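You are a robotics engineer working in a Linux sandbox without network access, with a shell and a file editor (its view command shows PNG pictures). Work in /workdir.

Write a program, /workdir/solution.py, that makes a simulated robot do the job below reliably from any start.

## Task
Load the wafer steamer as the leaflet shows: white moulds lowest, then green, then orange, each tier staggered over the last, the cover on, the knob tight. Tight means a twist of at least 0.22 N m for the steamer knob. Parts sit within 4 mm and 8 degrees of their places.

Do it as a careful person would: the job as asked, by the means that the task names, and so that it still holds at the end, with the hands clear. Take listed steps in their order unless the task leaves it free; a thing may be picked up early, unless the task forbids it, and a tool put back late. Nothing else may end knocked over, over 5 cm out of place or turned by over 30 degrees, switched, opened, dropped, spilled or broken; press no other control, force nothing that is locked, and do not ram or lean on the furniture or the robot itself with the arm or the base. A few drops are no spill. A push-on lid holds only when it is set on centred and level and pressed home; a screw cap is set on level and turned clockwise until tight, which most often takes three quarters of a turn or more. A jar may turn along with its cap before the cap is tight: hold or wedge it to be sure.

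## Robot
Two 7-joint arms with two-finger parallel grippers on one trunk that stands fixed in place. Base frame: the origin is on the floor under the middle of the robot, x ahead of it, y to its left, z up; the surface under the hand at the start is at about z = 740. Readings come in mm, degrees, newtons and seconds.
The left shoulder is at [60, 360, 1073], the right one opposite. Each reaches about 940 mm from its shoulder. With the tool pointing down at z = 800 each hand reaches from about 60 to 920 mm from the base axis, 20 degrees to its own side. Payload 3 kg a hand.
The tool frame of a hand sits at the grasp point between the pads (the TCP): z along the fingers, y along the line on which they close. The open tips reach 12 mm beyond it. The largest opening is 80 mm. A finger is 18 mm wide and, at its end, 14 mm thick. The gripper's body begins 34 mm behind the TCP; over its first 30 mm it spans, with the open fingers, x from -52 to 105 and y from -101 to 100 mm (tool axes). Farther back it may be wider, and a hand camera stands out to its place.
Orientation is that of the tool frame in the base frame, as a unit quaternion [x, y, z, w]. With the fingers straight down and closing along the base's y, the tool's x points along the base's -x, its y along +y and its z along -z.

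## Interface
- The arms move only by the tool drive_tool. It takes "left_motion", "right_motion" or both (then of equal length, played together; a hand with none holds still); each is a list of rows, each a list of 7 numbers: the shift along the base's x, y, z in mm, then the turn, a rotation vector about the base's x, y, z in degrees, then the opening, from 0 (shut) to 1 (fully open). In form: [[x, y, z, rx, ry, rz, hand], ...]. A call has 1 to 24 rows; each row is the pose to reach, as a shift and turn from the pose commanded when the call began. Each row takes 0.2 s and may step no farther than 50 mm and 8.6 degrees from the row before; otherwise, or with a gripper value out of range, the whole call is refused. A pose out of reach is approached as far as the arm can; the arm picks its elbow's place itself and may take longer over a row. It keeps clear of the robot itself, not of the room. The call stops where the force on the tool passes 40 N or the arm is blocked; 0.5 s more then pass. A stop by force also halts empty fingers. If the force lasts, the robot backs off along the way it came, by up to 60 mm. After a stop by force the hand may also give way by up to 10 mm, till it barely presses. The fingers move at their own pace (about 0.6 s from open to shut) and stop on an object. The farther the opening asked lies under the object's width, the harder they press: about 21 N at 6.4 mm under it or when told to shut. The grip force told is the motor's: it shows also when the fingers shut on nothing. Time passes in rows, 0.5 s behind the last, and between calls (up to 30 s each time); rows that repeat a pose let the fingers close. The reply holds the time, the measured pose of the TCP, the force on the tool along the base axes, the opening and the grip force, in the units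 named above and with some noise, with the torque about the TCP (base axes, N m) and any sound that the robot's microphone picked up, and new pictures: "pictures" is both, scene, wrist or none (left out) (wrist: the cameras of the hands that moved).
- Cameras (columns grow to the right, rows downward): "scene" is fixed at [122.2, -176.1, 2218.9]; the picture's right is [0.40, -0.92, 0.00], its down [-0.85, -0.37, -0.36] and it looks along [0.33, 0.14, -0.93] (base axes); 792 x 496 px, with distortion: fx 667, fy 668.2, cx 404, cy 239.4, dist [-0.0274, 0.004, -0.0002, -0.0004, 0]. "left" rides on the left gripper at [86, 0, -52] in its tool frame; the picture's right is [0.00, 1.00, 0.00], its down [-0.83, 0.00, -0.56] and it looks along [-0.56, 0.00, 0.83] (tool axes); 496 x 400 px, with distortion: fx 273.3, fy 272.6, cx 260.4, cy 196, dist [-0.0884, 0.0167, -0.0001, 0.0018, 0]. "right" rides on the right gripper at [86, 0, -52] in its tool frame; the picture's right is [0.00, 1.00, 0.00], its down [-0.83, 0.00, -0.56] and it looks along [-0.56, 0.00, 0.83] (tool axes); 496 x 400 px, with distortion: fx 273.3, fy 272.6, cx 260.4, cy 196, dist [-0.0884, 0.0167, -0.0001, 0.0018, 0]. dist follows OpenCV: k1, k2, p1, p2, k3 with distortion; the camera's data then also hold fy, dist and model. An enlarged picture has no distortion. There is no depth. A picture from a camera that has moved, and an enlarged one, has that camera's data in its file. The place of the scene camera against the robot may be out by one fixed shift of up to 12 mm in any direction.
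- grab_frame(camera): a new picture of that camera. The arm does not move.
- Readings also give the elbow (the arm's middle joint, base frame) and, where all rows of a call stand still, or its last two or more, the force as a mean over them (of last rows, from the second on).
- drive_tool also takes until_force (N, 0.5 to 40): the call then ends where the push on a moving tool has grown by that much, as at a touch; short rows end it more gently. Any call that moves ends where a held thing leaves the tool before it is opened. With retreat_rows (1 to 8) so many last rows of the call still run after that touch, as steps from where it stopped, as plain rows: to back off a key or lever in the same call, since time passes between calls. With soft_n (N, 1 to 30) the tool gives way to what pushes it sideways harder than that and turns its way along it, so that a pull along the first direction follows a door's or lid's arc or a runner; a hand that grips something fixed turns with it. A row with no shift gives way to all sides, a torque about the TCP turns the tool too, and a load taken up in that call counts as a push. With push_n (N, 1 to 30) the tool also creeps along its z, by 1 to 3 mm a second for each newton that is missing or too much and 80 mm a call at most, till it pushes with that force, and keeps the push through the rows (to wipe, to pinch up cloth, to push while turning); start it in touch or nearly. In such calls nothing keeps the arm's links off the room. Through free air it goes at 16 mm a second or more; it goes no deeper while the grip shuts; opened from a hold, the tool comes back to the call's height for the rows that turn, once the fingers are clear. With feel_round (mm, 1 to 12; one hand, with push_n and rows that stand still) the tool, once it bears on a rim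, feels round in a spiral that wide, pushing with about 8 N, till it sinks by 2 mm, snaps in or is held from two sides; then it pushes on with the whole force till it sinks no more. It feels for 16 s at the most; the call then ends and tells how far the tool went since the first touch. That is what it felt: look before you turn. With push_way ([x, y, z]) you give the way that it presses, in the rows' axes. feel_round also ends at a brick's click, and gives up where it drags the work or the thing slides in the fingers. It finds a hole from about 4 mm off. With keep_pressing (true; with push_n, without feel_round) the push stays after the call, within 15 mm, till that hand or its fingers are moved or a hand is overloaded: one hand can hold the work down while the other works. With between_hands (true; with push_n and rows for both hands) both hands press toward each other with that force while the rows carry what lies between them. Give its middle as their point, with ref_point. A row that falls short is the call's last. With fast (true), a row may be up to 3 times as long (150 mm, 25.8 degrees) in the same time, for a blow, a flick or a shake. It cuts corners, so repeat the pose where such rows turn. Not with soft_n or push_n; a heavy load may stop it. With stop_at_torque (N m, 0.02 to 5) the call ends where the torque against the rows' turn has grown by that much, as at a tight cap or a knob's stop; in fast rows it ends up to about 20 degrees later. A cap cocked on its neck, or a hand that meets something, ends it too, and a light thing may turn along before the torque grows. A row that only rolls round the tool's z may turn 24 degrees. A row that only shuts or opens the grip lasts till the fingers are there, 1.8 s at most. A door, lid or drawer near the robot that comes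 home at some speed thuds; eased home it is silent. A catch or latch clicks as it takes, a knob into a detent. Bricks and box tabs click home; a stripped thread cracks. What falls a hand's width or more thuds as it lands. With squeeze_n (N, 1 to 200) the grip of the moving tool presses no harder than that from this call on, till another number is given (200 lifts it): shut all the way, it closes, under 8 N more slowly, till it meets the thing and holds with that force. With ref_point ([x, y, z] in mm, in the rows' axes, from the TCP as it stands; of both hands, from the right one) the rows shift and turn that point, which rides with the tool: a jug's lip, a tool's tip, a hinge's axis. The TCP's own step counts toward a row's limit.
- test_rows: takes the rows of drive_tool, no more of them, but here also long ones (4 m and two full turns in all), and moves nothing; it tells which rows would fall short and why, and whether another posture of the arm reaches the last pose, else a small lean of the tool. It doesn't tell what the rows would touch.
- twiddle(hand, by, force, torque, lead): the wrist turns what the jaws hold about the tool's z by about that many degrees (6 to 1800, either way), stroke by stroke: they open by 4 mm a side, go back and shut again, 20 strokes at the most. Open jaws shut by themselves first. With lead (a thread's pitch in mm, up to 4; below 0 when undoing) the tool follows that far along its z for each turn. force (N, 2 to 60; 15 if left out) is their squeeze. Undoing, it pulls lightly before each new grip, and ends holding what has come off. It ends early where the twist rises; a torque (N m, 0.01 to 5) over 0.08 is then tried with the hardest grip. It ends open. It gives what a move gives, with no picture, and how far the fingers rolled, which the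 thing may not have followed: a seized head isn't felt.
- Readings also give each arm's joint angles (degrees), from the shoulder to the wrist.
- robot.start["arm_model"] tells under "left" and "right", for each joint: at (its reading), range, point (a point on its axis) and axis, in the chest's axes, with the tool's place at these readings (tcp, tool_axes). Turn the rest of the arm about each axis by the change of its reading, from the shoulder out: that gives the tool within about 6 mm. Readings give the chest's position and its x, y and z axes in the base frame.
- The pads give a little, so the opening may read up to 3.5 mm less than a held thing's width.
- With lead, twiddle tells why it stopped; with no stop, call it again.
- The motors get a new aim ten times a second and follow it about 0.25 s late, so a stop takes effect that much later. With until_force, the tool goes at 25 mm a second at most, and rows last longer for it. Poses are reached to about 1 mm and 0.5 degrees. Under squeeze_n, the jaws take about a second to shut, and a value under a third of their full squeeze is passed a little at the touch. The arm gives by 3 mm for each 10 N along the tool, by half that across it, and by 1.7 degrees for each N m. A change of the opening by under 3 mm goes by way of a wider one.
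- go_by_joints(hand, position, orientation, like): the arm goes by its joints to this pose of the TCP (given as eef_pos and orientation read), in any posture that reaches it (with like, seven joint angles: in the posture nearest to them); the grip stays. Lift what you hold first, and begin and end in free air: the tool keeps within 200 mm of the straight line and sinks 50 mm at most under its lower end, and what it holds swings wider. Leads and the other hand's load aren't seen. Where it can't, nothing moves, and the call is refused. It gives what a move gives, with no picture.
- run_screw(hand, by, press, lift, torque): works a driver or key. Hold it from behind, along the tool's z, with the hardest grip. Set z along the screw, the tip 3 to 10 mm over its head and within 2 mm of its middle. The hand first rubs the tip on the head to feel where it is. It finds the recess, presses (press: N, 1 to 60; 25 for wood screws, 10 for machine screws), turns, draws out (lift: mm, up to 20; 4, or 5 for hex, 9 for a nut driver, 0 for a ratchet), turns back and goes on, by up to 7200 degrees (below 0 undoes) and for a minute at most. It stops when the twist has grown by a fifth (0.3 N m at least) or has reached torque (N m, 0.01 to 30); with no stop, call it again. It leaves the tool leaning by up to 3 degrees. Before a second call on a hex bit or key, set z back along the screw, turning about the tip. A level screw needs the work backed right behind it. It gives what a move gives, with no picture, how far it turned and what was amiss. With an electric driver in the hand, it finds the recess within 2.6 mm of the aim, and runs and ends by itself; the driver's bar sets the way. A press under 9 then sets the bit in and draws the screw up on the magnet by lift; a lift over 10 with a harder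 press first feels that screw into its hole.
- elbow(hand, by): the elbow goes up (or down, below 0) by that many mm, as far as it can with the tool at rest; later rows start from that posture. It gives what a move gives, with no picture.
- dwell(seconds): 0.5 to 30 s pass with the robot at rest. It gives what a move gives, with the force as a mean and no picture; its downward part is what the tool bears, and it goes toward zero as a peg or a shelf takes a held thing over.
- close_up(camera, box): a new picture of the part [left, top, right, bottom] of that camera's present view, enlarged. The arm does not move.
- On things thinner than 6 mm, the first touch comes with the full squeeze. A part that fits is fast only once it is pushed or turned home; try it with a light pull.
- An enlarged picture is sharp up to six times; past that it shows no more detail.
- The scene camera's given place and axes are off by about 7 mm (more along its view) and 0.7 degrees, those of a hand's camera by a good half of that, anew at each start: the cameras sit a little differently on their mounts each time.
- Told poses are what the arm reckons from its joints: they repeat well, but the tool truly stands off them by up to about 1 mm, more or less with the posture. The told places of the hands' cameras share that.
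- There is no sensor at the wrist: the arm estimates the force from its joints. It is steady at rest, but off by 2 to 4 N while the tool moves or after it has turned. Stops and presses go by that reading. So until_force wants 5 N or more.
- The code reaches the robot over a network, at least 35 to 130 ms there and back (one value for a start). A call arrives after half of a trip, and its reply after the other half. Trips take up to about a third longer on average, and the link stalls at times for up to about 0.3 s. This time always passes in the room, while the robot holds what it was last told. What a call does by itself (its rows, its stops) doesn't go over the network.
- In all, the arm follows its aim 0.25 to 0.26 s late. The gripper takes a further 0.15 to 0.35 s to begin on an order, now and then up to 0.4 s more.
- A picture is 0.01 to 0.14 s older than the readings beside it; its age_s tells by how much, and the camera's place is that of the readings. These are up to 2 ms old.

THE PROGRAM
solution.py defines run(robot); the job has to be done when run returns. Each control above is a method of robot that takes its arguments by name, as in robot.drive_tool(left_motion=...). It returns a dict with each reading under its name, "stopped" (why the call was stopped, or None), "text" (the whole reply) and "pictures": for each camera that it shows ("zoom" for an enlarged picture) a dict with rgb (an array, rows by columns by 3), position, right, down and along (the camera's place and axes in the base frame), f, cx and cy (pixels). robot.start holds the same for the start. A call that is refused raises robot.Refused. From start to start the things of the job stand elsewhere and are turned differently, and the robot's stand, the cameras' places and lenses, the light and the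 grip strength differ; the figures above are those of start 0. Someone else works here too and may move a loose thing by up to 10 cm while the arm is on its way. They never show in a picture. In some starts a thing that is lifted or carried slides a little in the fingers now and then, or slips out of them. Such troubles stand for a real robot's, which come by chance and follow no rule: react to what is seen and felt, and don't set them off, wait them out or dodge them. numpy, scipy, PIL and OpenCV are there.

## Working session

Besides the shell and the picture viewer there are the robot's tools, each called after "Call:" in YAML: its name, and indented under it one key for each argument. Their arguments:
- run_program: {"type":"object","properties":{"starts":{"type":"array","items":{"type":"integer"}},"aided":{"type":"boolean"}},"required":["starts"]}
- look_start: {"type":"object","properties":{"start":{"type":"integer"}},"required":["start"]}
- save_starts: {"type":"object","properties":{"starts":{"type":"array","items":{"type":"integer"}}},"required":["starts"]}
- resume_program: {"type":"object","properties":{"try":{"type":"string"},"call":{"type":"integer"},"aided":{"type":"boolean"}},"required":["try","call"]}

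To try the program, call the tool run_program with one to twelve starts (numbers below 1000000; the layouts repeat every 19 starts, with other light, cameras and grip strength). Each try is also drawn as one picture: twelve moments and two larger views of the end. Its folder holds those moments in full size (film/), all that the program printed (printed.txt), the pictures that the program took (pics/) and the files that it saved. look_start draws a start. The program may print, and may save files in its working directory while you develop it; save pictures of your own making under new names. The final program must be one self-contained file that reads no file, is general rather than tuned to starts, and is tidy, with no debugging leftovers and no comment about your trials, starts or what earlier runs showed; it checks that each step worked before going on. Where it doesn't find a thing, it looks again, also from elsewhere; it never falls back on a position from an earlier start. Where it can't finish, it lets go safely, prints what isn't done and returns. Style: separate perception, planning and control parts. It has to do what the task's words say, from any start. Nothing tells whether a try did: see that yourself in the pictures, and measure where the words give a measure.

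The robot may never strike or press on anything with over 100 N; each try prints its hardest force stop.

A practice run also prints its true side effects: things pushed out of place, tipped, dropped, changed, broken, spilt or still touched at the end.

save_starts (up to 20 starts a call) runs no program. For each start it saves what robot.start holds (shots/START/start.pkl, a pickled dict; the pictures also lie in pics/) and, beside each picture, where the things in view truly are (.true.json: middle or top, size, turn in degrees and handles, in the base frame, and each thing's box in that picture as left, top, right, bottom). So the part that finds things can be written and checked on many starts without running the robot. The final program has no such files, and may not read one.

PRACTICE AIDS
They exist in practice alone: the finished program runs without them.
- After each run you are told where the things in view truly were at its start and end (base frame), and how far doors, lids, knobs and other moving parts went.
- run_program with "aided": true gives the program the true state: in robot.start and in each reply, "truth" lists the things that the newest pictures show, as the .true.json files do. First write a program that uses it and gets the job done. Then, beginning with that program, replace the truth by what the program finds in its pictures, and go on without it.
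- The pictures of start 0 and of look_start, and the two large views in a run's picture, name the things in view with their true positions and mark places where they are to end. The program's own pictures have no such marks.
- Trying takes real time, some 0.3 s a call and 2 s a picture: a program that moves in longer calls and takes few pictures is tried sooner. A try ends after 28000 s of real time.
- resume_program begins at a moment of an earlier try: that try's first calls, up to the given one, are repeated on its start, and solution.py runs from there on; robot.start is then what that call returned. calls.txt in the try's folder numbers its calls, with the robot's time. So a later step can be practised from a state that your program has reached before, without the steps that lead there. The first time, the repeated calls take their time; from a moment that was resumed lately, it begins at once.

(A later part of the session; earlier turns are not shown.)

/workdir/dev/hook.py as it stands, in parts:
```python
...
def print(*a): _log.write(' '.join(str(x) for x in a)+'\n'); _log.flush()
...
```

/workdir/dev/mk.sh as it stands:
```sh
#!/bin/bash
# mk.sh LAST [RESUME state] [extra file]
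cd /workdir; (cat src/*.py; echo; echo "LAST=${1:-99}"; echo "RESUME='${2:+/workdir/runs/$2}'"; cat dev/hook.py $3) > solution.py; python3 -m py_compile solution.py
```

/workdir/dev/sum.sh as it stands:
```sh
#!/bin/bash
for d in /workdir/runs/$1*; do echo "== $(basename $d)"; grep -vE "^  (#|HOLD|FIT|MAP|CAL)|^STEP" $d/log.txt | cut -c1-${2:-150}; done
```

Call:
run_program:
  starts: [47,68,3,236,105,31]
  aided: true

```text
start 47: the program ran to its end; ended at 901 s after 386 calls; force stops 0; side effects: none; picture: runs/034_start47/film.png
truly, at the start (base frame, mm): steamer foot middle [763.0, 121.0, 810.0], turned -91.0 degrees; steamer leaf middle [639.0, 321.0, 756.0], turned -83.0 degrees; white sago mould middle [678.0, -24.0, 749.0], turned -36.0 degrees; white sago mould middle [573.0, -333.0, 749.0], turned 105.0 degrees; white sago mould middle [674.0, -191.0, 749.0], turned -7.0 degrees; steamer leaf middle [827.0, 317.0, 756.0], turned 3.0 degrees; green sago mould middle [633.0, 128.0, 749.0], turned 38.0 degrees; green sago mould middle [914.0, -245.0, 749.0], turned -166.0 degrees; green sago mould middle [764.0, -275.0, 749.0], turned -104.0 degrees; steamer leaf middle [751.0, 521.0, 756.0], turned 82.0 degrees; orange sago mould middle [654.0, -115.0, 749.0], turned 4.0 degrees; orange sago mould middle [657.0, -274.0, 749.0], turned 52.0 degrees; orange sago mould middle [815.0, -386.0, 749.0], turned 109.0 degrees; drip cover middle [854.0, -75.0, 751.0], turned -91.0 degrees; steamer knob middle [900.0, 155.0, 750.0], turned 99.0 degrees
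truly, at the end (base frame, mm): steamer foot middle [765.0, 119.0, 810.0], turned -95.0 degrees; steamer leaf middle [752.0, 121.0, 806.0], turned -95.0 degrees; white sago mould middle [815.0, 115.0, 770.0], turned -40.0 degrees; white sago mould middle [737.0, 77.0, 770.0], turned -69.0 degrees; white sago mould middle [744.0, 163.0, 770.0], turned -31.0 degrees; steamer leaf middle [758.0, 109.0, 774.0], turned -34.0 degrees; green sago mould middle [794.0, 161.0, 802.0], turned 34.0 degrees; green sago mould middle [786.0, 74.0, 802.0], turned 150.0 degrees; green sago mould middle [715.0, 124.0, 802.0], turned -8.0 degrees; steamer leaf middle [777.0, 119.0, 838.0], turned 85.0 degrees; orange sago mould middle [737.0, 79.0, 834.0], turned 95.0 degrees; drip cover middle [765.0, 119.0, 859.0], turned -85.0 degrees; steamer knob middle [765.0, 119.0, 880.0], turned 163.0 degrees

start 68: the program ran to its end; ended at 903 s after 375 calls; force stops 0; side effects: none; picture: runs/034_start68/film.png
truly, at the start (base frame, mm): steamer foot middle [638.0, -44.0, 810.0], turned -87.0 degrees; steamer leaf middle [471.0, 70.0, 756.0], turned 178.0 degrees; white sago mould middle [508.0, -76.0, 749.0], turned 71.0 degrees; white sago mould middle [620.0, -585.0, 749.0], turned -8.0 degrees; white sago mould middle [433.0, -403.0, 749.0], turned -109.0 degrees; steamer leaf middle [681.0, 185.0, 756.0], turned -42.0 degrees; green sago mould middle [454.0, -298.0, 749.0], turned -96.0 degrees; green sago mould middle [481.0, -188.0, 749.0], turned -72.0 degrees; green sago mould middle [640.0, -421.0, 749.0], turned 21.0 degrees; steamer leaf middle [612.0, 420.0, 756.0], turned 65.0 degrees; orange sago mould middle [538.0, -270.0, 749.0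], turned -79.0 degrees; orange sago mould middle [517.0, -383.0, 749.0], turned 162.0 degrees; orange sago mould middle [453.0, -552.0, 749.0], turned 114.0 degrees; drip cover middle [686.0, -238.0, 751.0], turned 8.0 degrees; steamer knob middle [415.0, -58.0, 750.0], turned -35.0 degrees
truly, at the end (base frame, mm): steamer foot middle [638.0, -45.0, 810.0], turned -95.0 degrees; steamer leaf middle [645.0, -35.0, 806.0], turned 146.0 degrees; white sago mould middle [688.0, -49.0, 770.0], turned 94.0 degrees; white sago mould middle [609.0, -87.0, 770.0], turned -15.0 degrees; white sago mould middle [616.0, -1.0, 770.0], turned -178.0 degrees; steamer leaf middle [631.0, -55.0, 774.0], turned -34.0 degrees; green sago mould middle [588.0, -42.0, 802.0], turned -103.0 degrees; green sago mould middle [666.0, -4.0, 802.0], turned -59.0 degrees; green sago mould middle [660.0, -91.0, 802.0], turned -8.0 degrees; steamer leaf middle [651.0, -46.0, 838.0], turned 85.0 degrees; orange sago mould middle [617.0, -1.0, 834.0], turned -117.0 degrees; drip cover middle [637.0, -45.0, 859.0], turned 0.0 degrees; steamer knob middle [638.0, -45.0, 880.0], turned -73.0 degrees

start 3: the program ran to its end; ended at 930 s after 405 calls; force stops 0; side effects: none; picture: runs/034_start3/film.png
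truly, at the start (base frame, mm): steamer foot middle [805.0, 136.0, 810.0], turned 13.0 degrees; steamer leaf middle [598.0, 310.0, 756.0], turned -85.0 degrees; white sago mould middle [521.0, 23.0, 749.0], turned -172.0 degrees; white sago mould middle [545.0, -376.0, 749.0], turned -179.0 degrees; white sago mould middle [671.0, -256.0, 749.0], turned 17.0 degrees; steamer leaf middle [796.0, 369.0, 756.0], turned 86.0 degrees; green sago mould middle [548.0, -90.0, 749.0], turned 64.0 degrees; green sago mould middle [613.0, 0.0, 749.0], turned -5.0 degrees; green sago mould middle [824.0, -281.0, 749.0], turned 144.0 degrees; steamer leaf middle [812.0, 632.0, 756.0], turned -62.0 degrees; orange sago mould middle [608.0, -175.0, 749.0], turned 8.0 degrees; orange sago mould middle [574.0, -253.0, 749.0], turned -79.0 degrees; orange sago mould middle [630.0, -82.0, 749.0], turned 179.0 degrees; drip cover middle [778.0, -56.0, 751.0], turned -90.0 degrees; steamer knob middle [683.0, 147.0, 750.0], turned 120.0 degrees
truly, at the end (base frame, mm): steamer foot middle [768.0, 149.0, 810.0], turned -14.0 degrees; steamer leaf middle [755.0, 146.0, 774.0], turned -75.0 degrees; white sago mould middle [803.0, 113.0, 770.0], turned 160.0 degrees; white sago mould middle [720.0, 136.0, 770.0], turned -65.0 degrees; steamer leaf middle [759.0, 157.0, 806.0], turned -133.0 degrees; green sago mould middle [757.0, 100.0, 802.0], turned 97.0 degrees; steamer leaf middle [756.0, 145.0, 838.0], turned -74.0 degrees; drip cover middle [768.0, 149.0, 859.0], turned -149.0 degrees; steamer knob middle [768.0, 149.0, 880.0], turned 61.0 degrees

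start 236: the program ran to its end; ended at 871 s after 380 calls; force stops 0; side effects: none; picture: runs/034_start236/film.png
truly, at the start (base frame, mm): steamer foot middle [651.0, -52.0, 810.0], turned -103.0 degrees; steamer leaf middle [549.0, 169.0, 756.0], turned -86.0 degrees; white sago mould middle [796.0, -54.0, 749.0], turned 97.0 degrees; white sago mould middle [482.0, -233.0, 749.0], turned -171.0 degrees; white sago mould middle [487.0, -431.0, 749.0], turned 41.0 degrees; steamer leaf middle [765.0, 160.0, 756.0], turned 15.0 degrees; green sago mould middle [773.0, -534.0, 749.0], turned 26.0 degrees; green sago mould middle [595.0, -210.0, 749.0], turned -91.0 degrees; green sago mould middle [856.0, -413.0, 749.0], turned 170.0 degrees; steamer leaf middle [747.0, 415.0, 756.0], turned 50.0 degrees; orange sago mould middle [524.0, -133.0, 749.0], turned 3.0 degrees; orange sago mould middle [537.0, -324.0, 749.0], turned 74.0 degrees; orange sago mould middle [596.0, -585.0, 749.0], turned 137.0 degrees; drip cover middle [746.0, -268.0, 751.0], turned -86.0 degrees; steamer knob middle [490.0, 1.0, 750.0], turned -100.0 degrees
truly, at the end (base frame, mm): steamer foot middle [649.0, -51.0, 810.0], turned -104.0 degrees; steamer leaf middle [646.0, -38.0, 774.0], turned -165.0 degrees; white sago mould middle [699.0, -63.0, 770.0], turned -45.0 degrees; white sago mould middle [614.0, -87.0, 770.0], turned -29.0 degrees; steamer leaf middle [653.0, -63.0, 806.0], turned 15.0 degrees; green sago mould middle [601.0, -37.0, 802.0], turned 24.0 degrees; green sago mould middle [685.0, -15.0, 802.0], turned -92.0 degrees; green sago mould middle [662.0, -99.0, 802.0], turned -21.0 degrees; steamer leaf middle [646.0, -39.0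, 838.0], turned -164.0 degrees; orange sago mould middle [636.0, -3.0, 834.0], turned -118.0 degrees; orange sago mould middle [615.0, -86.0, 834.0], turned 132.0 degrees; drip cover middle [650.0, -50.0, 859.0], turned -91.0 degrees; steamer knob middle [649.0, -51.0, 880.0], turned -132.0 degrees

start 105: the program ran to its end; ended at 814 s after 341 calls; force stops 0; side effects: none; picture: runs/034_start105/film.png
truly, at the start (base frame, mm): steamer foot middle [655.0, 50.0, 810.0], turned -90.0 degrees; steamer leaf middle [538.0, 248.0, 756.0], turned -80.0 degrees; white sago mould middle [485.0, 14.0, 749.0], turned 48.0 degrees; white sago mould middle [551.0, -435.0, 749.0], turned 44.0 degrees; white sago mould middle [504.0, -257.0, 749.0], turned -86.0 degrees; steamer leaf middle [724.0, 248.0, 756.0], turned -47.0 degrees; green sago mould middle [473.0, -183.0, 749.0], turned -92.0 degrees; green sago mould middle [535.0, -72.0, 749.0], turned 12.0 degrees; green sago mould middle [795.0, -391.0, 749.0], turned -119.0 degrees; steamer leaf middle [552.0, 484.0, 756.0], turned 170.0 degrees; orange sago mould middle [590.0, -223.0, 749.0], turned -69.0 degrees; orange sago mould middle [599.0, -308.0, 749.0], turned 91.0 degrees; orange sago mould middle [701.0, -343.0, 749.0], turned -176.0 degrees; drip cover middle [747.0, -178.0, 751.0], turned -102.0 degrees; steamer knob middle [519.0, 96.0, 750.0], turned 168.0 degrees
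truly, at the end (base frame, mm): steamer foot middle [654.0, 50.0, 810.0], turned -93.0 degrees; steamer leaf middle [647.0, 39.0, 774.0], turned -33.0 degrees; white sago mould middle [704.0, 47.0, 770.0], turned 44.0 degrees; white sago mould middle [626.0, 7.0, 770.0], turned 21.0 degrees; white sago mould middle [631.0, 94.0, 770.0], turned -89.0 degrees; steamer leaf middle [641.0, 50.0, 806.0], turned -92.0 degrees; green sago mould middle [681.0, 92.0, 802.0], turned -84.0 degrees; green sago mould middle [604.0, 52.0, 802.0], turned 10.0 degrees; green sago mould middle [677.0, 5.0, 802.0], turned -122.0 degrees; steamer leaf middle [648.0, 61.0, 838.0], turned -153.0 degrees; orange sago mould middle [631.0, 94.0, 834.0], turned -112.0 degrees; drip cover middle [654.0, 50.0, 859.0], turned -108.0 degrees; steamer knob middle [654.0, 50.0, 880.0], turned 132.0 degrees

start 31: the program ran to its end; ended at 846 s after 362 calls; force stops 0; side effects: none; picture: runs/034_start31/film.png
truly, at the start (base frame, mm): steamer foot middle [707.0, -45.0, 810.0], turned -92.0 degrees; steamer leaf middle [582.0, 154.0, 756.0], turned -78.0 degrees; white sago mould middle [602.0, -290.0, 749.0], turned -151.0 degrees; white sago mould middle [803.0, -435.0, 749.0], turned -49.0 degrees; white sago mould middle [532.0, -110.0, 749.0], turned 108.0 degrees; steamer leaf middle [786.0, 161.0, 756.0], turned -42.0 degrees; green sago mould middle [519.0, -204.0, 749.0], turned 117.0 degrees; green sago mould middle [639.0, -182.0, 749.0], turned 129.0 degrees; green sago mould middle [732.0, -536.0, 749.0], turned 135.0 degrees; steamer leaf middle [758.0, 386.0, 756.0], turned 100.0 degrees; orange sago mould middle [601.0, -564.0, 749.0],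 turned 155.0 degrees; orange sago mould middle [546.0, -451.0, 749.0], turned -162.0 degrees; orange sago mould middle [643.0, -410.0, 749.0], turned 122.0 degrees; drip cover middle [798.0, -243.0, 751.0], turned -89.0 degrees; steamer knob middle [574.0, -11.0, 750.0], turned 57.0 degrees
truly, at the end (base frame, mm): steamer foot middle [707.0, -45.0, 810.0], turned -98.0 degrees; steamer leaf middle [719.0, -46.0, 774.0], turned 82.0 degrees; white sago mould middle [676.0, -85.0, 770.0], turned 53.0 degrees; steamer leaf middle [698.0, -54.0, 838.0], turned -42.0 degrees; green sago mould middle [726.0, -90.0, 802.0], turned 64.0 degrees; green sago mould middle [657.0, -38.0, 802.0], turned 164.0 degrees; steamer leaf middle [712.0, -56.0, 806.0], turned 23.0 degrees; orange sago mould middle [674.0, -81.0, 834.0], turned 111.0 degrees; drip cover middle [706.0, -45.0, 859.0], turned -95.0 degrees; steamer knob middle [707.0, -45.0, 880.0], turned 39.0 degrees
```

```bash
cd /workdir && dev/sum.sh 034 170; cat dev/slips.py | head -30
```

```text
== 034_start105
  TWIST 0.31
  TWIST 0.41
The knob went 22 degrees past the cover; its last twist read 0.41 N m.
END after call 339 real 1481
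== 034_start236
orange mould 3: the mould left the fingers
  PERCHED 82 mould 5s [('orange', [653.0, -287.0, 737.0], [1.0, -14.0]), ('orange', [653.0, -284.0, 745.0], [2.0, -14.0]), ('green', [663.0, -107.0, 808.0], [9.0, 5.0])] 
  FALLEN 84 1s [ 652.81 -286.82  736.8 ] -> [ 651.89 -284.9   744.69] lean 8.1 sup 0.99 vis 1.00
  TWIST 0.28
  TWIST 0.23
  TWIST 0.29
The knob went 17 degrees past the cover; its last twist read 0.29 N m.
END after call 378 real 1538
== 034_start3
leaf 1: the fingers missed the leaf
  TWIST 0.2
  TWIST 0.16
  TWIST 0.26
  TWIST 0.38
The knob went 44 degrees past the cover; its last twist read 0.38 N m.
END after call 403 real 1589
== 034_start31
green mould 2: the fingers missed the mould
  TWIST 0.34
  TWIST 0.42
The knob went 22 degrees past the cover; its last twist read 0.42 N m.
END after call 359 real 1436
== 034_start47
  TWIST 0.41
  TWIST 0.38
The knob went 19 degrees past the cover; its last twist read 0.38 N m.
END after call 384 real 1588
== 034_start68
green mould 3: the fingers missed the mould
cover: the cover is not seen in its place
  PERCHED 97 cover 7s [(None, [637.0, -45.0, 848.0], [0.0, 0.0]), (None, [637.0, -45.0, 848.0], [0.0, 0.0]), (None, [637.0, -45.0, 848.0], [0.0, 0.0])] explained 0
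  FALLEN 99 1s [636.94 -45.17 848.38] -> [636.85 -45.12 848.76] lean 0.3 sup 0.82 vis 0.88
  TWIST 0.35
  TWIST 0.44
The knob went 22 degrees past the cover; its last twist read 0.44 N m.
END after call 374 real 1499
import re,glob,sys,numpy as np
n=0
for f in sorted(glob.glob('/workdir/runs/*/log.txt')):
    t0=None
    for l in open(f):
        m=re.match(r'  #(\d+) ([\d.]+) (\w) (\[.*?\]) F.* w([\d.]+)/([\d.]+)',l)
        if not m: continue
        t=float(m[2]);p=np.array(eval(m[4]));w=float(m[5]);g=float(m[6])
        if t0 is None and w>15 and g>8: t0,p0,w0,side,d,last,tl=t,p,w,m[3],0,p,t; n+=1; continue
        if t0 is None or m[3]!=side: continue
        d+=np.linalg.norm(p-last);last=p
        if 'left the tool' in l or w<w0-8:
            if f.split('/')[3]>=(sys.argv[1:] or [''])[0]: print(f.split('/')[3],'#'+m[1],'w',w0,f'after {tl-t0:.1f}-{t-t0:.1f}s {d:.0f}mm height {p[2]-p0[2]:.0f}',re.findall(r'row \d+',l))
            t0=None
        elif g<3: t0=None
        tl=t
print(n,'grips')
```

```bash
cd /workdir && for s in 3 31 68; do echo "== $s"; grep -B8 -A7 "fingers missed" runs/034_start$s/log.txt | cut -c1-150; done; cat > dev/moved.py <<'E'
import sys,pickle,glob,os,numpy as np
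d=sys.argv[1]; a,b=map(int,sys.argv[2:4])
A,B=[pickle.load(open(f'runs/{d}/fits/{n:03d}.truth','rb')) for n in(a,b)]
for X,Y,t in((A,B,'was'),(B,A,'now')):
    print(t,[(x['name'][:12],x['centre'],x['tilt']) for x in X if not any(y['name']==x['name'] and np.abs(np.subtract(x['centre'],y['centre'])).max()<2 for y in Y)])
E
```

```text
== 3
  FIT 26 fit_rod [761.29 149.75 739.3 ] yaw -17.9 lean [0. 0.] sup 0.97 vis 1.00
  #73 190.1 l [783.5,371.6,838.3] F[-1.5,-1.3,-1.3] Tz-0.44 w79.9/0.0 q[-8,49,-2,83,56,59,59]  
  #74 picture 27 drive_tool
  FIT 27 fit_standing [784.09 369.52 738.94] yaw -123.6 lean [0. 0.] sup 1.00 vis 0.93
  #75 192.6 l [783.8,371.4,799.6] F[-1.6,-1.2,-1.1] Tz-0.22 w45.9/0.0 q[-8,54,-1,81,57,57,57]  
  #76 194.5 l [783.5,371.8,768.6] F[0.8,-0.4,0.7] Tz-0.18 w45.9/0.1 q[-9,57,-1,79,58,56,56] {'until_force': 8.0} 
  #77 196.2 l [783.5,371.4,768.6] F[0.6,-0.1,-0.7] Tz-0.09 w0.0/33.6 q[-8,57,-1,79,57,56,56]  
  #78 197.6 l [783.5,371.4,768.6] F[0.8,0.1,-0.1] Tz-0.11 w46.2/0.0 q[-8,57,-1,79,57,56,56]  
leaf 1: the fingers missed the leaf
  #79 200.6 l [783.4,371.5,949.3] F[0.1,0.6,-1.5] Tz-0.23 w46.2/0.1 q[-8,38,-3,86,52,64,67]  
  #80 picture 28 drive_tool
  #81 204.7 l [765.7,174.9,912.0] F[0.2,0.1,-1.3] Tz0.1 w79.9/0.0 q[3,46,4,78,45,68,64]  
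  #82 picture 29 drive_tool
  FIT 29 fit_level [761.7  149.16 738.94] yaw 0.0 lean [0. 0.] sup 1.00 vis 1.00
  #83 206.3 l [764.9,176.5,912.0] F[0.2,0.5,-1.8] Tz-0.08 w79.9/0.0 q[3,46,4,78,45,68,64]  
  #84 207.0 l [764.9,176.4,911.9] F[0.2,0.6,-1.8] Tz-0.07 w79.9/0.0 q[3,46,4,78,45,68,64]  
== 31
  #170 364.5 l [539.6,469.9,1049.6] F[0.1,-0.7,-0.7] Tz-0.01 w68.0/0.2 q[-8,-8,-4,131,-1,57,-12]  
  #171 369.8 r [731.6,-536.5,829.0] F[-0.4,0.4,0.8] Tz-0.12 w79.9/0.0 q[-26,44,14,92,-13,45,-157]  
  #172 picture 55 drive_tool
  FIT 55 fit_standing [ 731.12 -536.32  740.32] yaw 0.0 lean [0. 0.] sup 1.00 vis 1.00
  #173 372.3 r [730.5,-536.2,790.9] F[-0.8,-0.2,2.0] Tz-0.01 w68.0/0.0 q[-26,48,13,91,-14,42,-156]  
  #174 374.3 r [731.1,-535.6,759.6] F[1.1,0.8,-0.7] Tz-0.05 w68.0/0.1 q[-26,52,12,90,-15,40,-156] {'until_force': 8.0} 
  #175 375.8 r [731.1,-536.1,759.3] F[0.8,0.1,-1.7] Tz0.02 w0.0/19.1 q[-25,52,12,89,-15,41,-156]  
  #176 377.4 r [731.2,-536.1,759.3] F[0.5,0.2,-1.9] Tz0.07 w67.7/0.0 q[-25,52,12,89,-15,41,-156]  
green mould 2: the fingers missed the mould
  #177 380.4 r [730.8,-536.3,951.0] F[0.5,0.2,-2.5] Tz-0.09 w67.7/0.1 q[-28,33,17,90,-11,58,-158]  
  #178 picture 56 drive_tool
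  #179 385.1 r [790.1,-569.2,829.6] F[0.5,-0.1,-0.3] Tz-0.03 w79.6/0.1 q[-21,56,8,68,-8,57,-122]  
  #180 picture 57 drive_tool
  FIT 57 fit_standing [ 789.89 -569.05  740.32] yaw 0.0 lean [0. 0.] sup 1.00 vis 1.00
  #181 387.6 r [790.2,-569.3,791.6] F[0.5,-0.9,-0.6] Tz0.05 w67.7/0.0 q[-21,60,8,67,-8,54,-122]  
  #182 389.8 r [790.0,-569.3,759.7] F[1.0,0.8,-1.2] Tz-0.07 w67.7/0.0 q[-21,64,7,65,-9,52,-122] {'until_force': 8.0} 
== 68
  #184 402.4 l [539.8,470.8,1048.4] F[-1.3,-2.6,0.4] Tz-0.28 w67.6/0.0 q[-29,-8,15,131,3,56,-15]  
  #185 404.8 r [639.3,-423.1,828.7] F[-2.3,1.8,-3.5] Tz-0.09 w80.0/0.0 q[0,31,-8,112,11,47,15]  
  #186 picture 60 drive_tool
  FIT 60 fit_standing [ 638.66 -421.95  738.64] yaw 0.0 lean [0. 0.] sup 0.98 vis 1.00
  #187 407.3 r [639.3,-422.8,790.7] F[-0.8,2.0,-2.1] Tz-0.23 w67.9/0.0 q[0,35,-7,111,12,43,14]  
  #188 409.3 r [639.3,-422.5,758.8] F[-0.8,-0.9,-1.8] Tz0.19 w67.9/0.0 q[-1,39,-6,110,13,40,14] {'until_force': 8.0} 
  #189 410.7 r [638.5,-422.2,759.3] F[0.7,0.0,-0.9] Tz0.09 w0.0/25.8 q[0,39,-6,110,13,41,14]  
  #190 412.0 r [638.5,-422.2,759.3] F[0.9,0.0,-1.3] Tz0.09 w67.9/0.1 q[0,39,-6,110,13,41,14]  
green mould 3: the fingers missed the mould
  #191 415.0 r [638.6,-422.0,948.8] F[-0.9,0.3,-1.9] Tz0.01 w67.9/0.0 q[1,19,-9,111,8,60,18]  
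  #192 picture 61 drive_tool
  #193 418.5 r [539.6,-470.2,1048.6] F[-1.3,-0.1,-1.7] Tz-0.07 w80.0/0.1 q[-2,-8,-11,131,-2,57,-12]  
  #194 423.1 l [566.5,-207.5,957.9] F[-0.6,-0.5,-0.4] Tz-0.09 w79.5/0.0 q[27,52,36,64,-29,72,-25]  
  #195 picture 62 drive_tool
  #196 429.4 l [540.2,469.9,1048.5] F[-1.3,-2.5,0.4] Tz-0.21 w79.5/0.0 q[-29,-8,16,131,3,57,-15]  
  #197 431.8 r [579.7,-367.1,828.6] F[-1.6,2.8,0.4] Tz0.14 w80.0/0.1 q[3,23,-4,126,5,41,5]  
```

```bash
cd /workdir && cat src/*.py > solution.py && python3 -m py_compile solution.py && awk 'length>120{print FILENAME": "FNR": "length}' solution.py; python3 -m pyflakes solution.py 2>&1 | head; wc -l solution.py; cp solution.py solution_v035.py
```

```text
python3.13: No module named pyflakes
2032 solution.py
```

Call:
run_program:
  starts: [15,16,17,18,304,305]
  aided: false

```text
start 15: the program ran to its end; ended at 818 s after 339 calls; force stops 0; side effects: none; picture: runs/035_start15/film.png
truly, at the start (base frame, mm): steamer foot middle [589.0, 90.0, 810.0], turned -94.0 degrees; steamer leaf middle [453.0, 308.0, 756.0], turned -128.0 degrees; white sago mould middle [363.0, 0.0, 749.0], turned -139.0 degrees; white sago mould middle [436.0, -288.0, 749.0], turned 176.0 degrees; white sago mould middle [399.0, -136.0, 749.0], turned -6.0 degrees; steamer leaf middle [680.0, 314.0, 756.0], turned -7.0 degrees; green sago mould middle [528.0, -295.0, 749.0], turned 85.0 degrees; green sago mould middle [490.0, -56.0, 749.0], turned 33.0 degrees; green sago mould middle [498.0, -165.0, 749.0], turned 160.0 degrees; steamer leaf middle [516.0, 524.0, 756.0], turned -14.0 degrees; orange sago mould middle [680.0, -269.0, 749.0], turned 111.0 degrees; orange sago mould middle [360.0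, -214.0, 749.0], turned -104.0 degrees; orange sago mould middle [553.0, -399.0, 749.0], turned 145.0 degrees; drip cover middle [656.0, -113.0, 751.0], turned -95.0 degrees; steamer knob middle [375.0, 121.0, 750.0], turned -63.0 degrees
truly, at the end (base frame, mm): steamer foot middle [591.0, 96.0, 810.0], turned -99.0 degrees; steamer leaf middle [587.0, 107.0, 774.0], turned -159.0 degrees; white sago mould middle [574.0, 143.0, 770.0], turned -133.0 degrees; white sago mould middle [560.0, 57.0, 770.0], turned -119.0 degrees; white sago mould middle [641.0, 87.0, 770.0], turned 19.0 degrees; steamer leaf middle [596.0, 84.0, 806.0], turned 20.0 degrees; green sago mould middle [609.0, 49.0, 802.0], turned -160.0 degrees; green sago mould middle [543.0, 104.0, 802.0], turned 7.0 degrees; green sago mould middle [624.0, 134.0, 802.0], turned 155.0 degrees; steamer leaf middle [583.0, 86.0, 838.0], turned -40.0 degrees; orange sago mould middle [560.0, 58.0, 834.0], turned 126.0 degrees; orange sago mould middle [575.0, 143.0, 834.0], turned -109.0 degrees; drip cover middle [591.0, 96.0, 859.0], turned -100.0 degrees; steamer knob middle [591.0, 96.0, 880.0], turned -99.0 degrees
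The knob went 23 degrees past the cover; its last twist read 0.28 N m.
The steamer is loaded and its knob is tight.

start 16: the program ran to its end; ended at 893 s after 384 calls; force stops 0; side effects: none; picture: runs/035_start16/film.png
truly, at the start (base frame, mm): steamer foot middle [563.0, 119.0, 810.0], turned -93.0 degrees; steamer leaf middle [452.0, 336.0, 756.0], turned -94.0 degrees; white sago mould middle [367.0, -1.0, 749.0], turned -23.0 degrees; white sago mould middle [380.0, -82.0, 749.0], turned -167.0 degrees; white sago mould middle [358.0, 148.0, 749.0], turned 100.0 degrees; steamer leaf middle [652.0, 346.0, 756.0], turned 79.0 degrees; green sago mould middle [449.0, 151.0, 749.0], turned -3.0 degrees; green sago mould middle [473.0, -61.0, 749.0], turned -64.0 degrees; green sago mould middle [660.0, -210.0, 749.0], turned 77.0 degrees; steamer leaf middle [608.0, 616.0, 756.0], turned -171.0 degrees; orange sago mould middle [484.0, -210.0, 749.0], turned 55.0 degrees; orange sago mould middle [647.0, -314.0, 749.0], turned -141.0 degrees; drip cover middle [624.0, -75.0, 751.0], turned -90.0 degrees; steamer knob middle [703.0, 72.0, 750.0], turned -90.0 degrees
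truly, at the end (base frame, mm): steamer foot middle [562.0, 117.0, 810.0], turned -96.0 degrees; steamer leaf middle [550.0, 119.0, 806.0], turned -96.0 degrees; white sago mould middle [533.0, 77.0, 770.0], turned -27.0 degrees; white sago mould middle [612.0, 111.0, 770.0], turned -161.0 degrees; white sago mould middle [542.0, 164.0, 770.0], turned 126.0 degrees; steamer leaf middle [575.0, 116.0, 774.0], turned 83.0 degrees; green sago mould middle [512.0, 123.0, 802.0], turned 3.0 degrees; green sago mould middle [592.0, 157.0, 802.0], turned -38.0 degrees; green sago mould middle [583.0, 71.0, 802.0], turned 73.0 degrees; steamer leaf middle [558.0, 129.0, 838.0], turned -157.0 degrees; orange sago mould middle [533.0, 76.0, 834.0], turned -69.0 degrees; drip cover middle [563.0, 117.0, 859.0], turned -96.0 degrees; steamer knob middle [562.0, 117.0, 880.0], turned -129.0 degrees
leaf 1: the fingers missed the leaf
orange mould 2: the mould left the fingers
The knob went 23 degrees past the cover; its last twist read 0.27 N m.
The steamer is loaded and its knob is tight.

start 17: the program ran to its end; ended at 900 s after 357 calls; force stops 0; side effects: none; picture: runs/035_start17/film.png
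truly, at the start (base frame, mm): steamer foot middle [710.0, 46.0, 810.0], turned 157.0 degrees; steamer leaf middle [484.0, 285.0, 756.0], turned -76.0 degrees; white sago mould middle [435.0, 27.0, 749.0], turned 19.0 degrees; white sago mould middle [471.0, -216.0, 749.0], turned -109.0 degrees; white sago mould middle [540.0, 84.0, 749.0], turned 138.0 degrees; steamer leaf middle [704.0, 270.0, 756.0], turned -25.0 degrees; green sago mould middle [431.0, -69.0, 749.0], turned 158.0 degrees; green sago mould middle [553.0, -28.0, 749.0], turned 140.0 degrees; green sago mould middle [538.0, -305.0, 749.0], turned 74.0 degrees; steamer leaf middle [608.0, 521.0, 756.0], turned -24.0 degrees; orange sago mould middle [639.0, -325.0, 749.0], turned -53.0 degrees; orange sago mould middle [559.0, -440.0, 749.0], turned 166.0 degrees; orange sago mould middle [432.0, -351.0, 749.0], turned -5.0 degrees; drip cover middle [714.0, -157.0, 751.0], turned 4.0 degrees; steamer knob middle [425.0, 147.0, 750.0], turned 55.0 degrees
truly, at the end (base frame, mm): steamer foot middle [710.0, 46.0, 810.0], turned 151.0 degrees; steamer leaf middle [698.0, 46.0, 806.0], turned -89.0 degrees; white sago mould middle [761.0, 48.0, 770.0], turned -86.0 degrees; white sago mould middle [685.0, 90.0, 770.0], turned 162.0 degrees; steamer leaf middle [704.0, 36.0, 774.0], turned -29.0 degrees; green sago mould middle [661.0, 47.0, 802.0], turned 102.0 degrees; green sago mould middle [735.0, 91.0, 802.0], turned 144.0 degrees; green sago mould middle [736.0, 5.0, 802.0], turned 2.0 degrees; steamer leaf middle [704.0, 36.0, 838.0], turned -29.0 degrees; orange sago mould middle [685.0, 89.0, 834.0], turned -31.0 degrees; drip cover middle [710.0, 47.0, 859.0], turned -5.0 degrees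; steamer knob middle [710.0, 46.0, 880.0], turned 10.0 degrees
green mould 3: the mould left the fingers
The knob went 22 degrees past the cover; its last twist read 0.30 N m.
The steamer is loaded and its knob is tight.

start 18: the program ran to its end; ended at 821 s after 340 calls; force stops 0; side effects: none; picture: runs/035_start18/film.png
truly, at the start (base frame, mm): steamer foot middle [632.0, 25.0, 810.0], turned -87.0 degrees; steamer leaf middle [538.0, 248.0, 756.0], turned -80.0 degrees; white sago mould middle [776.0, 96.0, 749.0], turned 45.0 degrees; white sago mould middle [601.0, -216.0, 749.0], turned 100.0 degrees; white sago mould middle [501.0, -272.0, 749.0], turned -79.0 degrees; steamer leaf middle [734.0, 264.0, 756.0], turned -36.0 degrees; green sago mould middle [476.0, -62.0, 749.0], turned 6.0 degrees; green sago mould middle [604.0, -127.0, 749.0], turned -85.0 degrees; green sago mould middle [692.0, -372.0, 749.0], turned -110.0 degrees; steamer leaf middle [629.0, 475.0, 756.0], turned 169.0 degrees; orange sago mould middle [638.0, -468.0, 749.0], turned 27.0 degrees; orange sago mould middle [502.0, -424.0, 749.0], turned -118.0 degrees; orange sago mould middle [577.0, -340.0, 749.0], turned -83.0 degrees; drip cover middle [755.0, -178.0, 751.0], turned -86.0 degrees; steamer knob middle [490.0, 35.0, 750.0], turned -32.0 degrees
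truly, at the end (base frame, mm): steamer foot middle [633.0, 24.0, 810.0], turned -90.0 degrees; steamer leaf middle [621.0, 24.0, 806.0], turned -90.0 degrees; white sago mould middle [683.0, 24.0, 770.0], turned 22.0 degrees; white sago mould middle [609.0, 67.0, 770.0], turned 147.0 degrees; white sago mould middle [609.0, -19.0, 770.0], turned -52.0 degrees; steamer leaf middle [627.0, 13.0, 774.0], turned -30.0 degrees; green sago mould middle [584.0, 24.0, 802.0], turned -37.0 degrees; green sago mould middle [659.0, 67.0, 802.0], turned -80.0 degrees; green sago mould middle [659.0, -20.0, 802.0], turned -113.0 degrees; steamer leaf middle [627.0, 35.0, 838.0], turned -150.0 degrees; orange sago mould middle [684.0, 23.0, 834.0], turned -121.0 degrees; orange sago mould middle [609.0, -19.0, 834.0], turned -156.0 degrees; drip cover middle [634.0, 24.0, 859.0], turned -84.0 degrees; steamer knob middle [633.0, 24.0, 880.0], turned -67.0 degrees
The knob went 20 degrees past the cover; its last twist read 0.45 N m.
The steamer is loaded and its knob is tight.

start 304: the program ran to its end; ended at 953 s after 409 calls; force stops 0; side effects: none; picture: runs/035_start304/film.png
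truly, at the start (base frame, mm): steamer foot middle [686.0, -14.0, 810.0], turned 162.0 degrees; steamer leaf middle [513.0, 178.0, 756.0], turned 170.0 degrees; white sago mould middle [540.0, -9.0, 749.0], turned 2.0 degrees; white sago mould middle [706.0, -394.0, 749.0], turned 3.0 degrees; white sago mould middle [474.0, -316.0, 749.0], turned -93.0 degrees; steamer leaf middle [724.0, 195.0, 756.0], turned -47.0 degrees; green sago mould middle [495.0, -103.0, 749.0], turned -178.0 degrees; green sago mould middle [589.0, -181.0, 749.0], turned -89.0 degrees; green sago mould middle [665.0, -495.0, 749.0], turned -113.0 degrees; steamer leaf middle [680.0, 469.0, 756.0], turned 17.0 degrees; orange sago mould middle [561.0, -287.0, 749.0], turned 53.0 degrees; orange sago mould middle [507.0, -412.0, 749.0], turned -97.0 degrees; orange sago mould middle [563.0, -552.0, 749.0], turned 130.0 degrees; drip cover middle [727.0, -209.0, 751.0], turned -92.0 degrees; steamer knob middle [463.0, -31.0, 750.0], turned 90.0 degrees; leaflet middle [972.0, 56.0, 873.0], turned -99.0 degrees
truly, at the end (base frame, mm): steamer foot middle [685.0, -13.0, 810.0], turned 158.0 degrees; steamer leaf middle [681.0, -25.0, 774.0], turned -22.0 degrees; white sago mould middle [735.0, -7.0, 770.0], turned -32.0 degrees; white sago mould middle [655.0, 27.0, 770.0], turned 28.0 degrees; white sago mould middle [666.0, -60.0, 770.0], turned -167.0 degrees; steamer leaf middle [673.0, -15.0, 806.0], turned -80.0 degrees; green sago mould middle [637.0, -22.0, 802.0], turned -131.0 degrees; green sago mould middle [703.0, 34.0, 802.0], turned -80.0 degrees; green sago mould middle [717.0, -52.0, 802.0], turned 164.0 degrees; steamer leaf middle [681.0, -24.0, 838.0], turned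 -23.0 degrees; drip cover middle [686.0, -13.0, 859.0], turned -95.0 degrees; steamer knob middle [685.0, -13.0, 880.0], turned 50.0 degrees
green mould 3: the mould left the fingers
cover: the cover left the fingers
The knob went 22 degrees past the cover; its last twist read 0.41 N m.
The steamer is loaded and its knob is tight.

start 305: the program ran to its end; ended at 921 s after 375 calls; force stops 0; side effects: none; picture: runs/035_start305/film.png
truly, at the start (base frame, mm): steamer foot middle [586.0, -61.0, 810.0], turned -100.0 degrees; steamer leaf middle [487.0, 144.0, 756.0], turned -80.0 degrees; white sago mould middle [442.0, -2.0, 749.0], turned 127.0 degrees; white sago mould middle [747.0, -454.0, 749.0], turned 69.0 degrees; white sago mould middle [438.0, -279.0, 749.0], turned -128.0 degrees; steamer leaf middle [681.0, 160.0, 756.0], turned -46.0 degrees; green sago mould middle [428.0, -191.0, 749.0], turned -81.0 degrees; green sago mould middle [539.0, -190.0, 749.0], turned -73.0 degrees; green sago mould middle [616.0, -572.0, 749.0], turned 77.0 degrees; steamer leaf middle [527.0, 416.0, 756.0], turned 155.0 degrees; orange sago mould middle [639.0, -430.0, 749.0], turned -146.0 degrees; orange sago mould middle [536.0, -541.0, 749.0], turned 163.0 degrees; orange sago mould middle [443.0, -419.0, 749.0], turned -131.0 degrees; drip cover middle [693.0, -254.0, 751.0], turned -92.0 degrees; steamer knob middle [729.0, -94.0, 750.0], turned -130.0 degrees; leaflet middle [938.0, -34.0, 873.0], turned -93.0 degrees
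truly, at the end (base frame, mm): steamer foot middle [585.0, -61.0, 810.0], turned -107.0 degrees; steamer leaf middle [575.0, -70.0, 774.0], turned -47.0 degrees; white sago mould middle [573.0, -12.0, 770.0], turned 140.0 degrees; white sago mould middle [633.0, -75.0, 770.0], turned 62.0 degrees; white sago mould middle [548.0, -96.0, 770.0], turned -95.0 degrees; steamer leaf middle [573.0, -58.0, 806.0], turned -107.0 degrees; green sago mould middle [537.0, -46.0, 802.0], turned -89.0 degrees; green sago mould middle [621.0, -28.0, 802.0], turned -91.0 degrees; green sago mould middle [596.0, -111.0, 802.0], turned 69.0 degrees; steamer leaf middle [582.0, -49.0, 838.0], turned -168.0 degrees; orange sago mould middle [633.0, -76.0, 834.0], turned -138.0 degrees; drip cover middle [584.0, -61.0, 859.0], turned -100.0 degrees; steamer knob middle [585.0, -61.0, 880.0], turned -101.0 degrees
leaf 3: the leaf left the fingers
The knob went 22 degrees past the cover; its last twist read 0.41 N m.
The steamer is loaded and its knob is tight.
```

```bash
cd /workdir && ls runs/035_start304/film; python3 -c "
from PIL import Image; print(Image.open('runs/035_start304/film.png').size)"
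```

```text
00_0s.png
01_29s.png
02_75s.png
03_140s.png
04_180s.png
05_227s.png
06_291s.png
07_363s.png
08_451s.png
09_590s.png
10_741s.png
11_953s.png
(1280, 1000)
```

View /workdir/runs/035_start304/film.png

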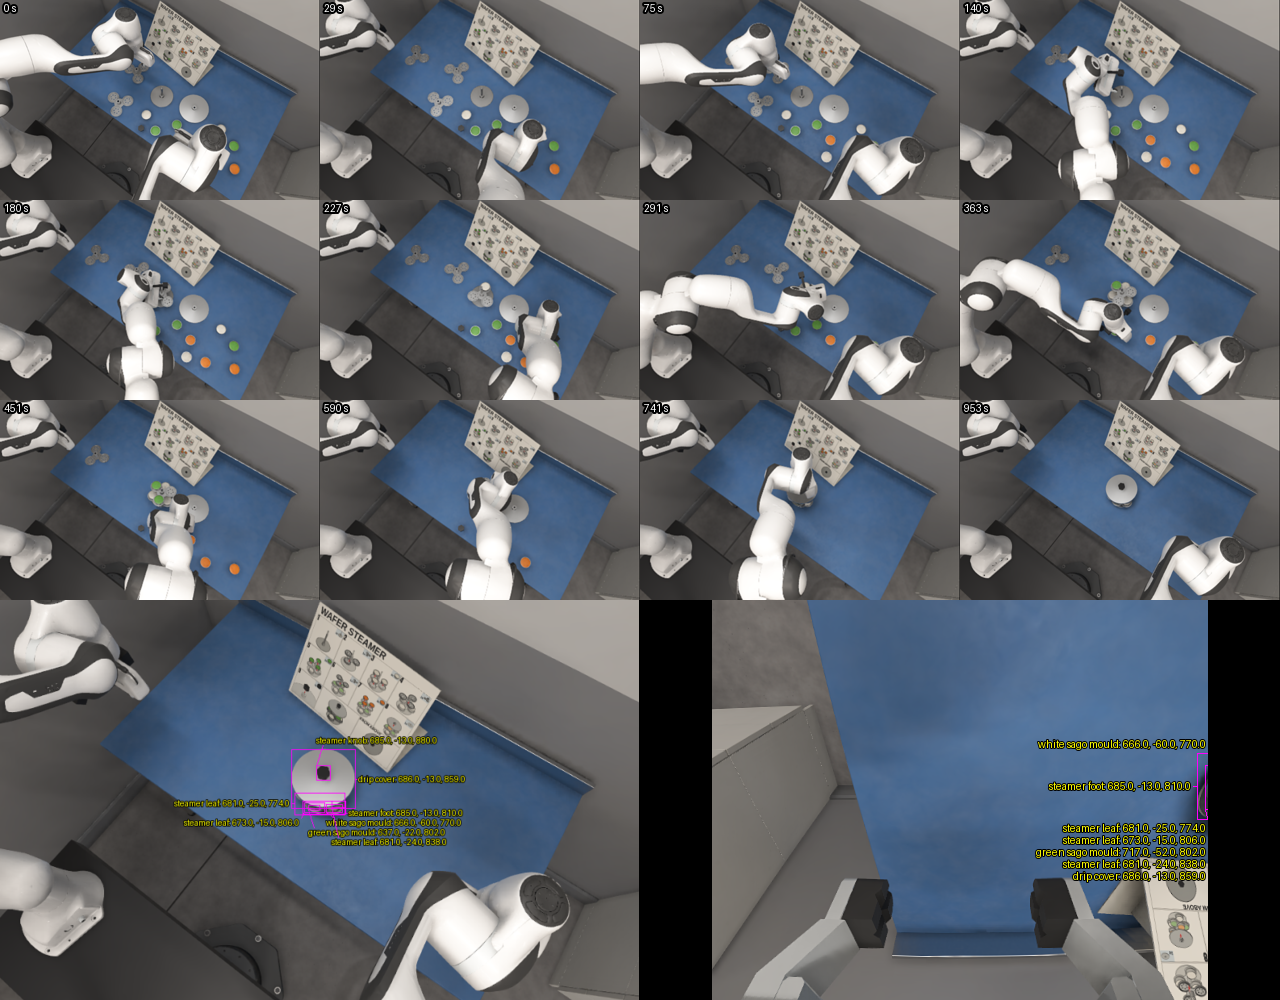

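```bash
cd /workdir && dev/mk.sh 99
```

```text
(no output)
```

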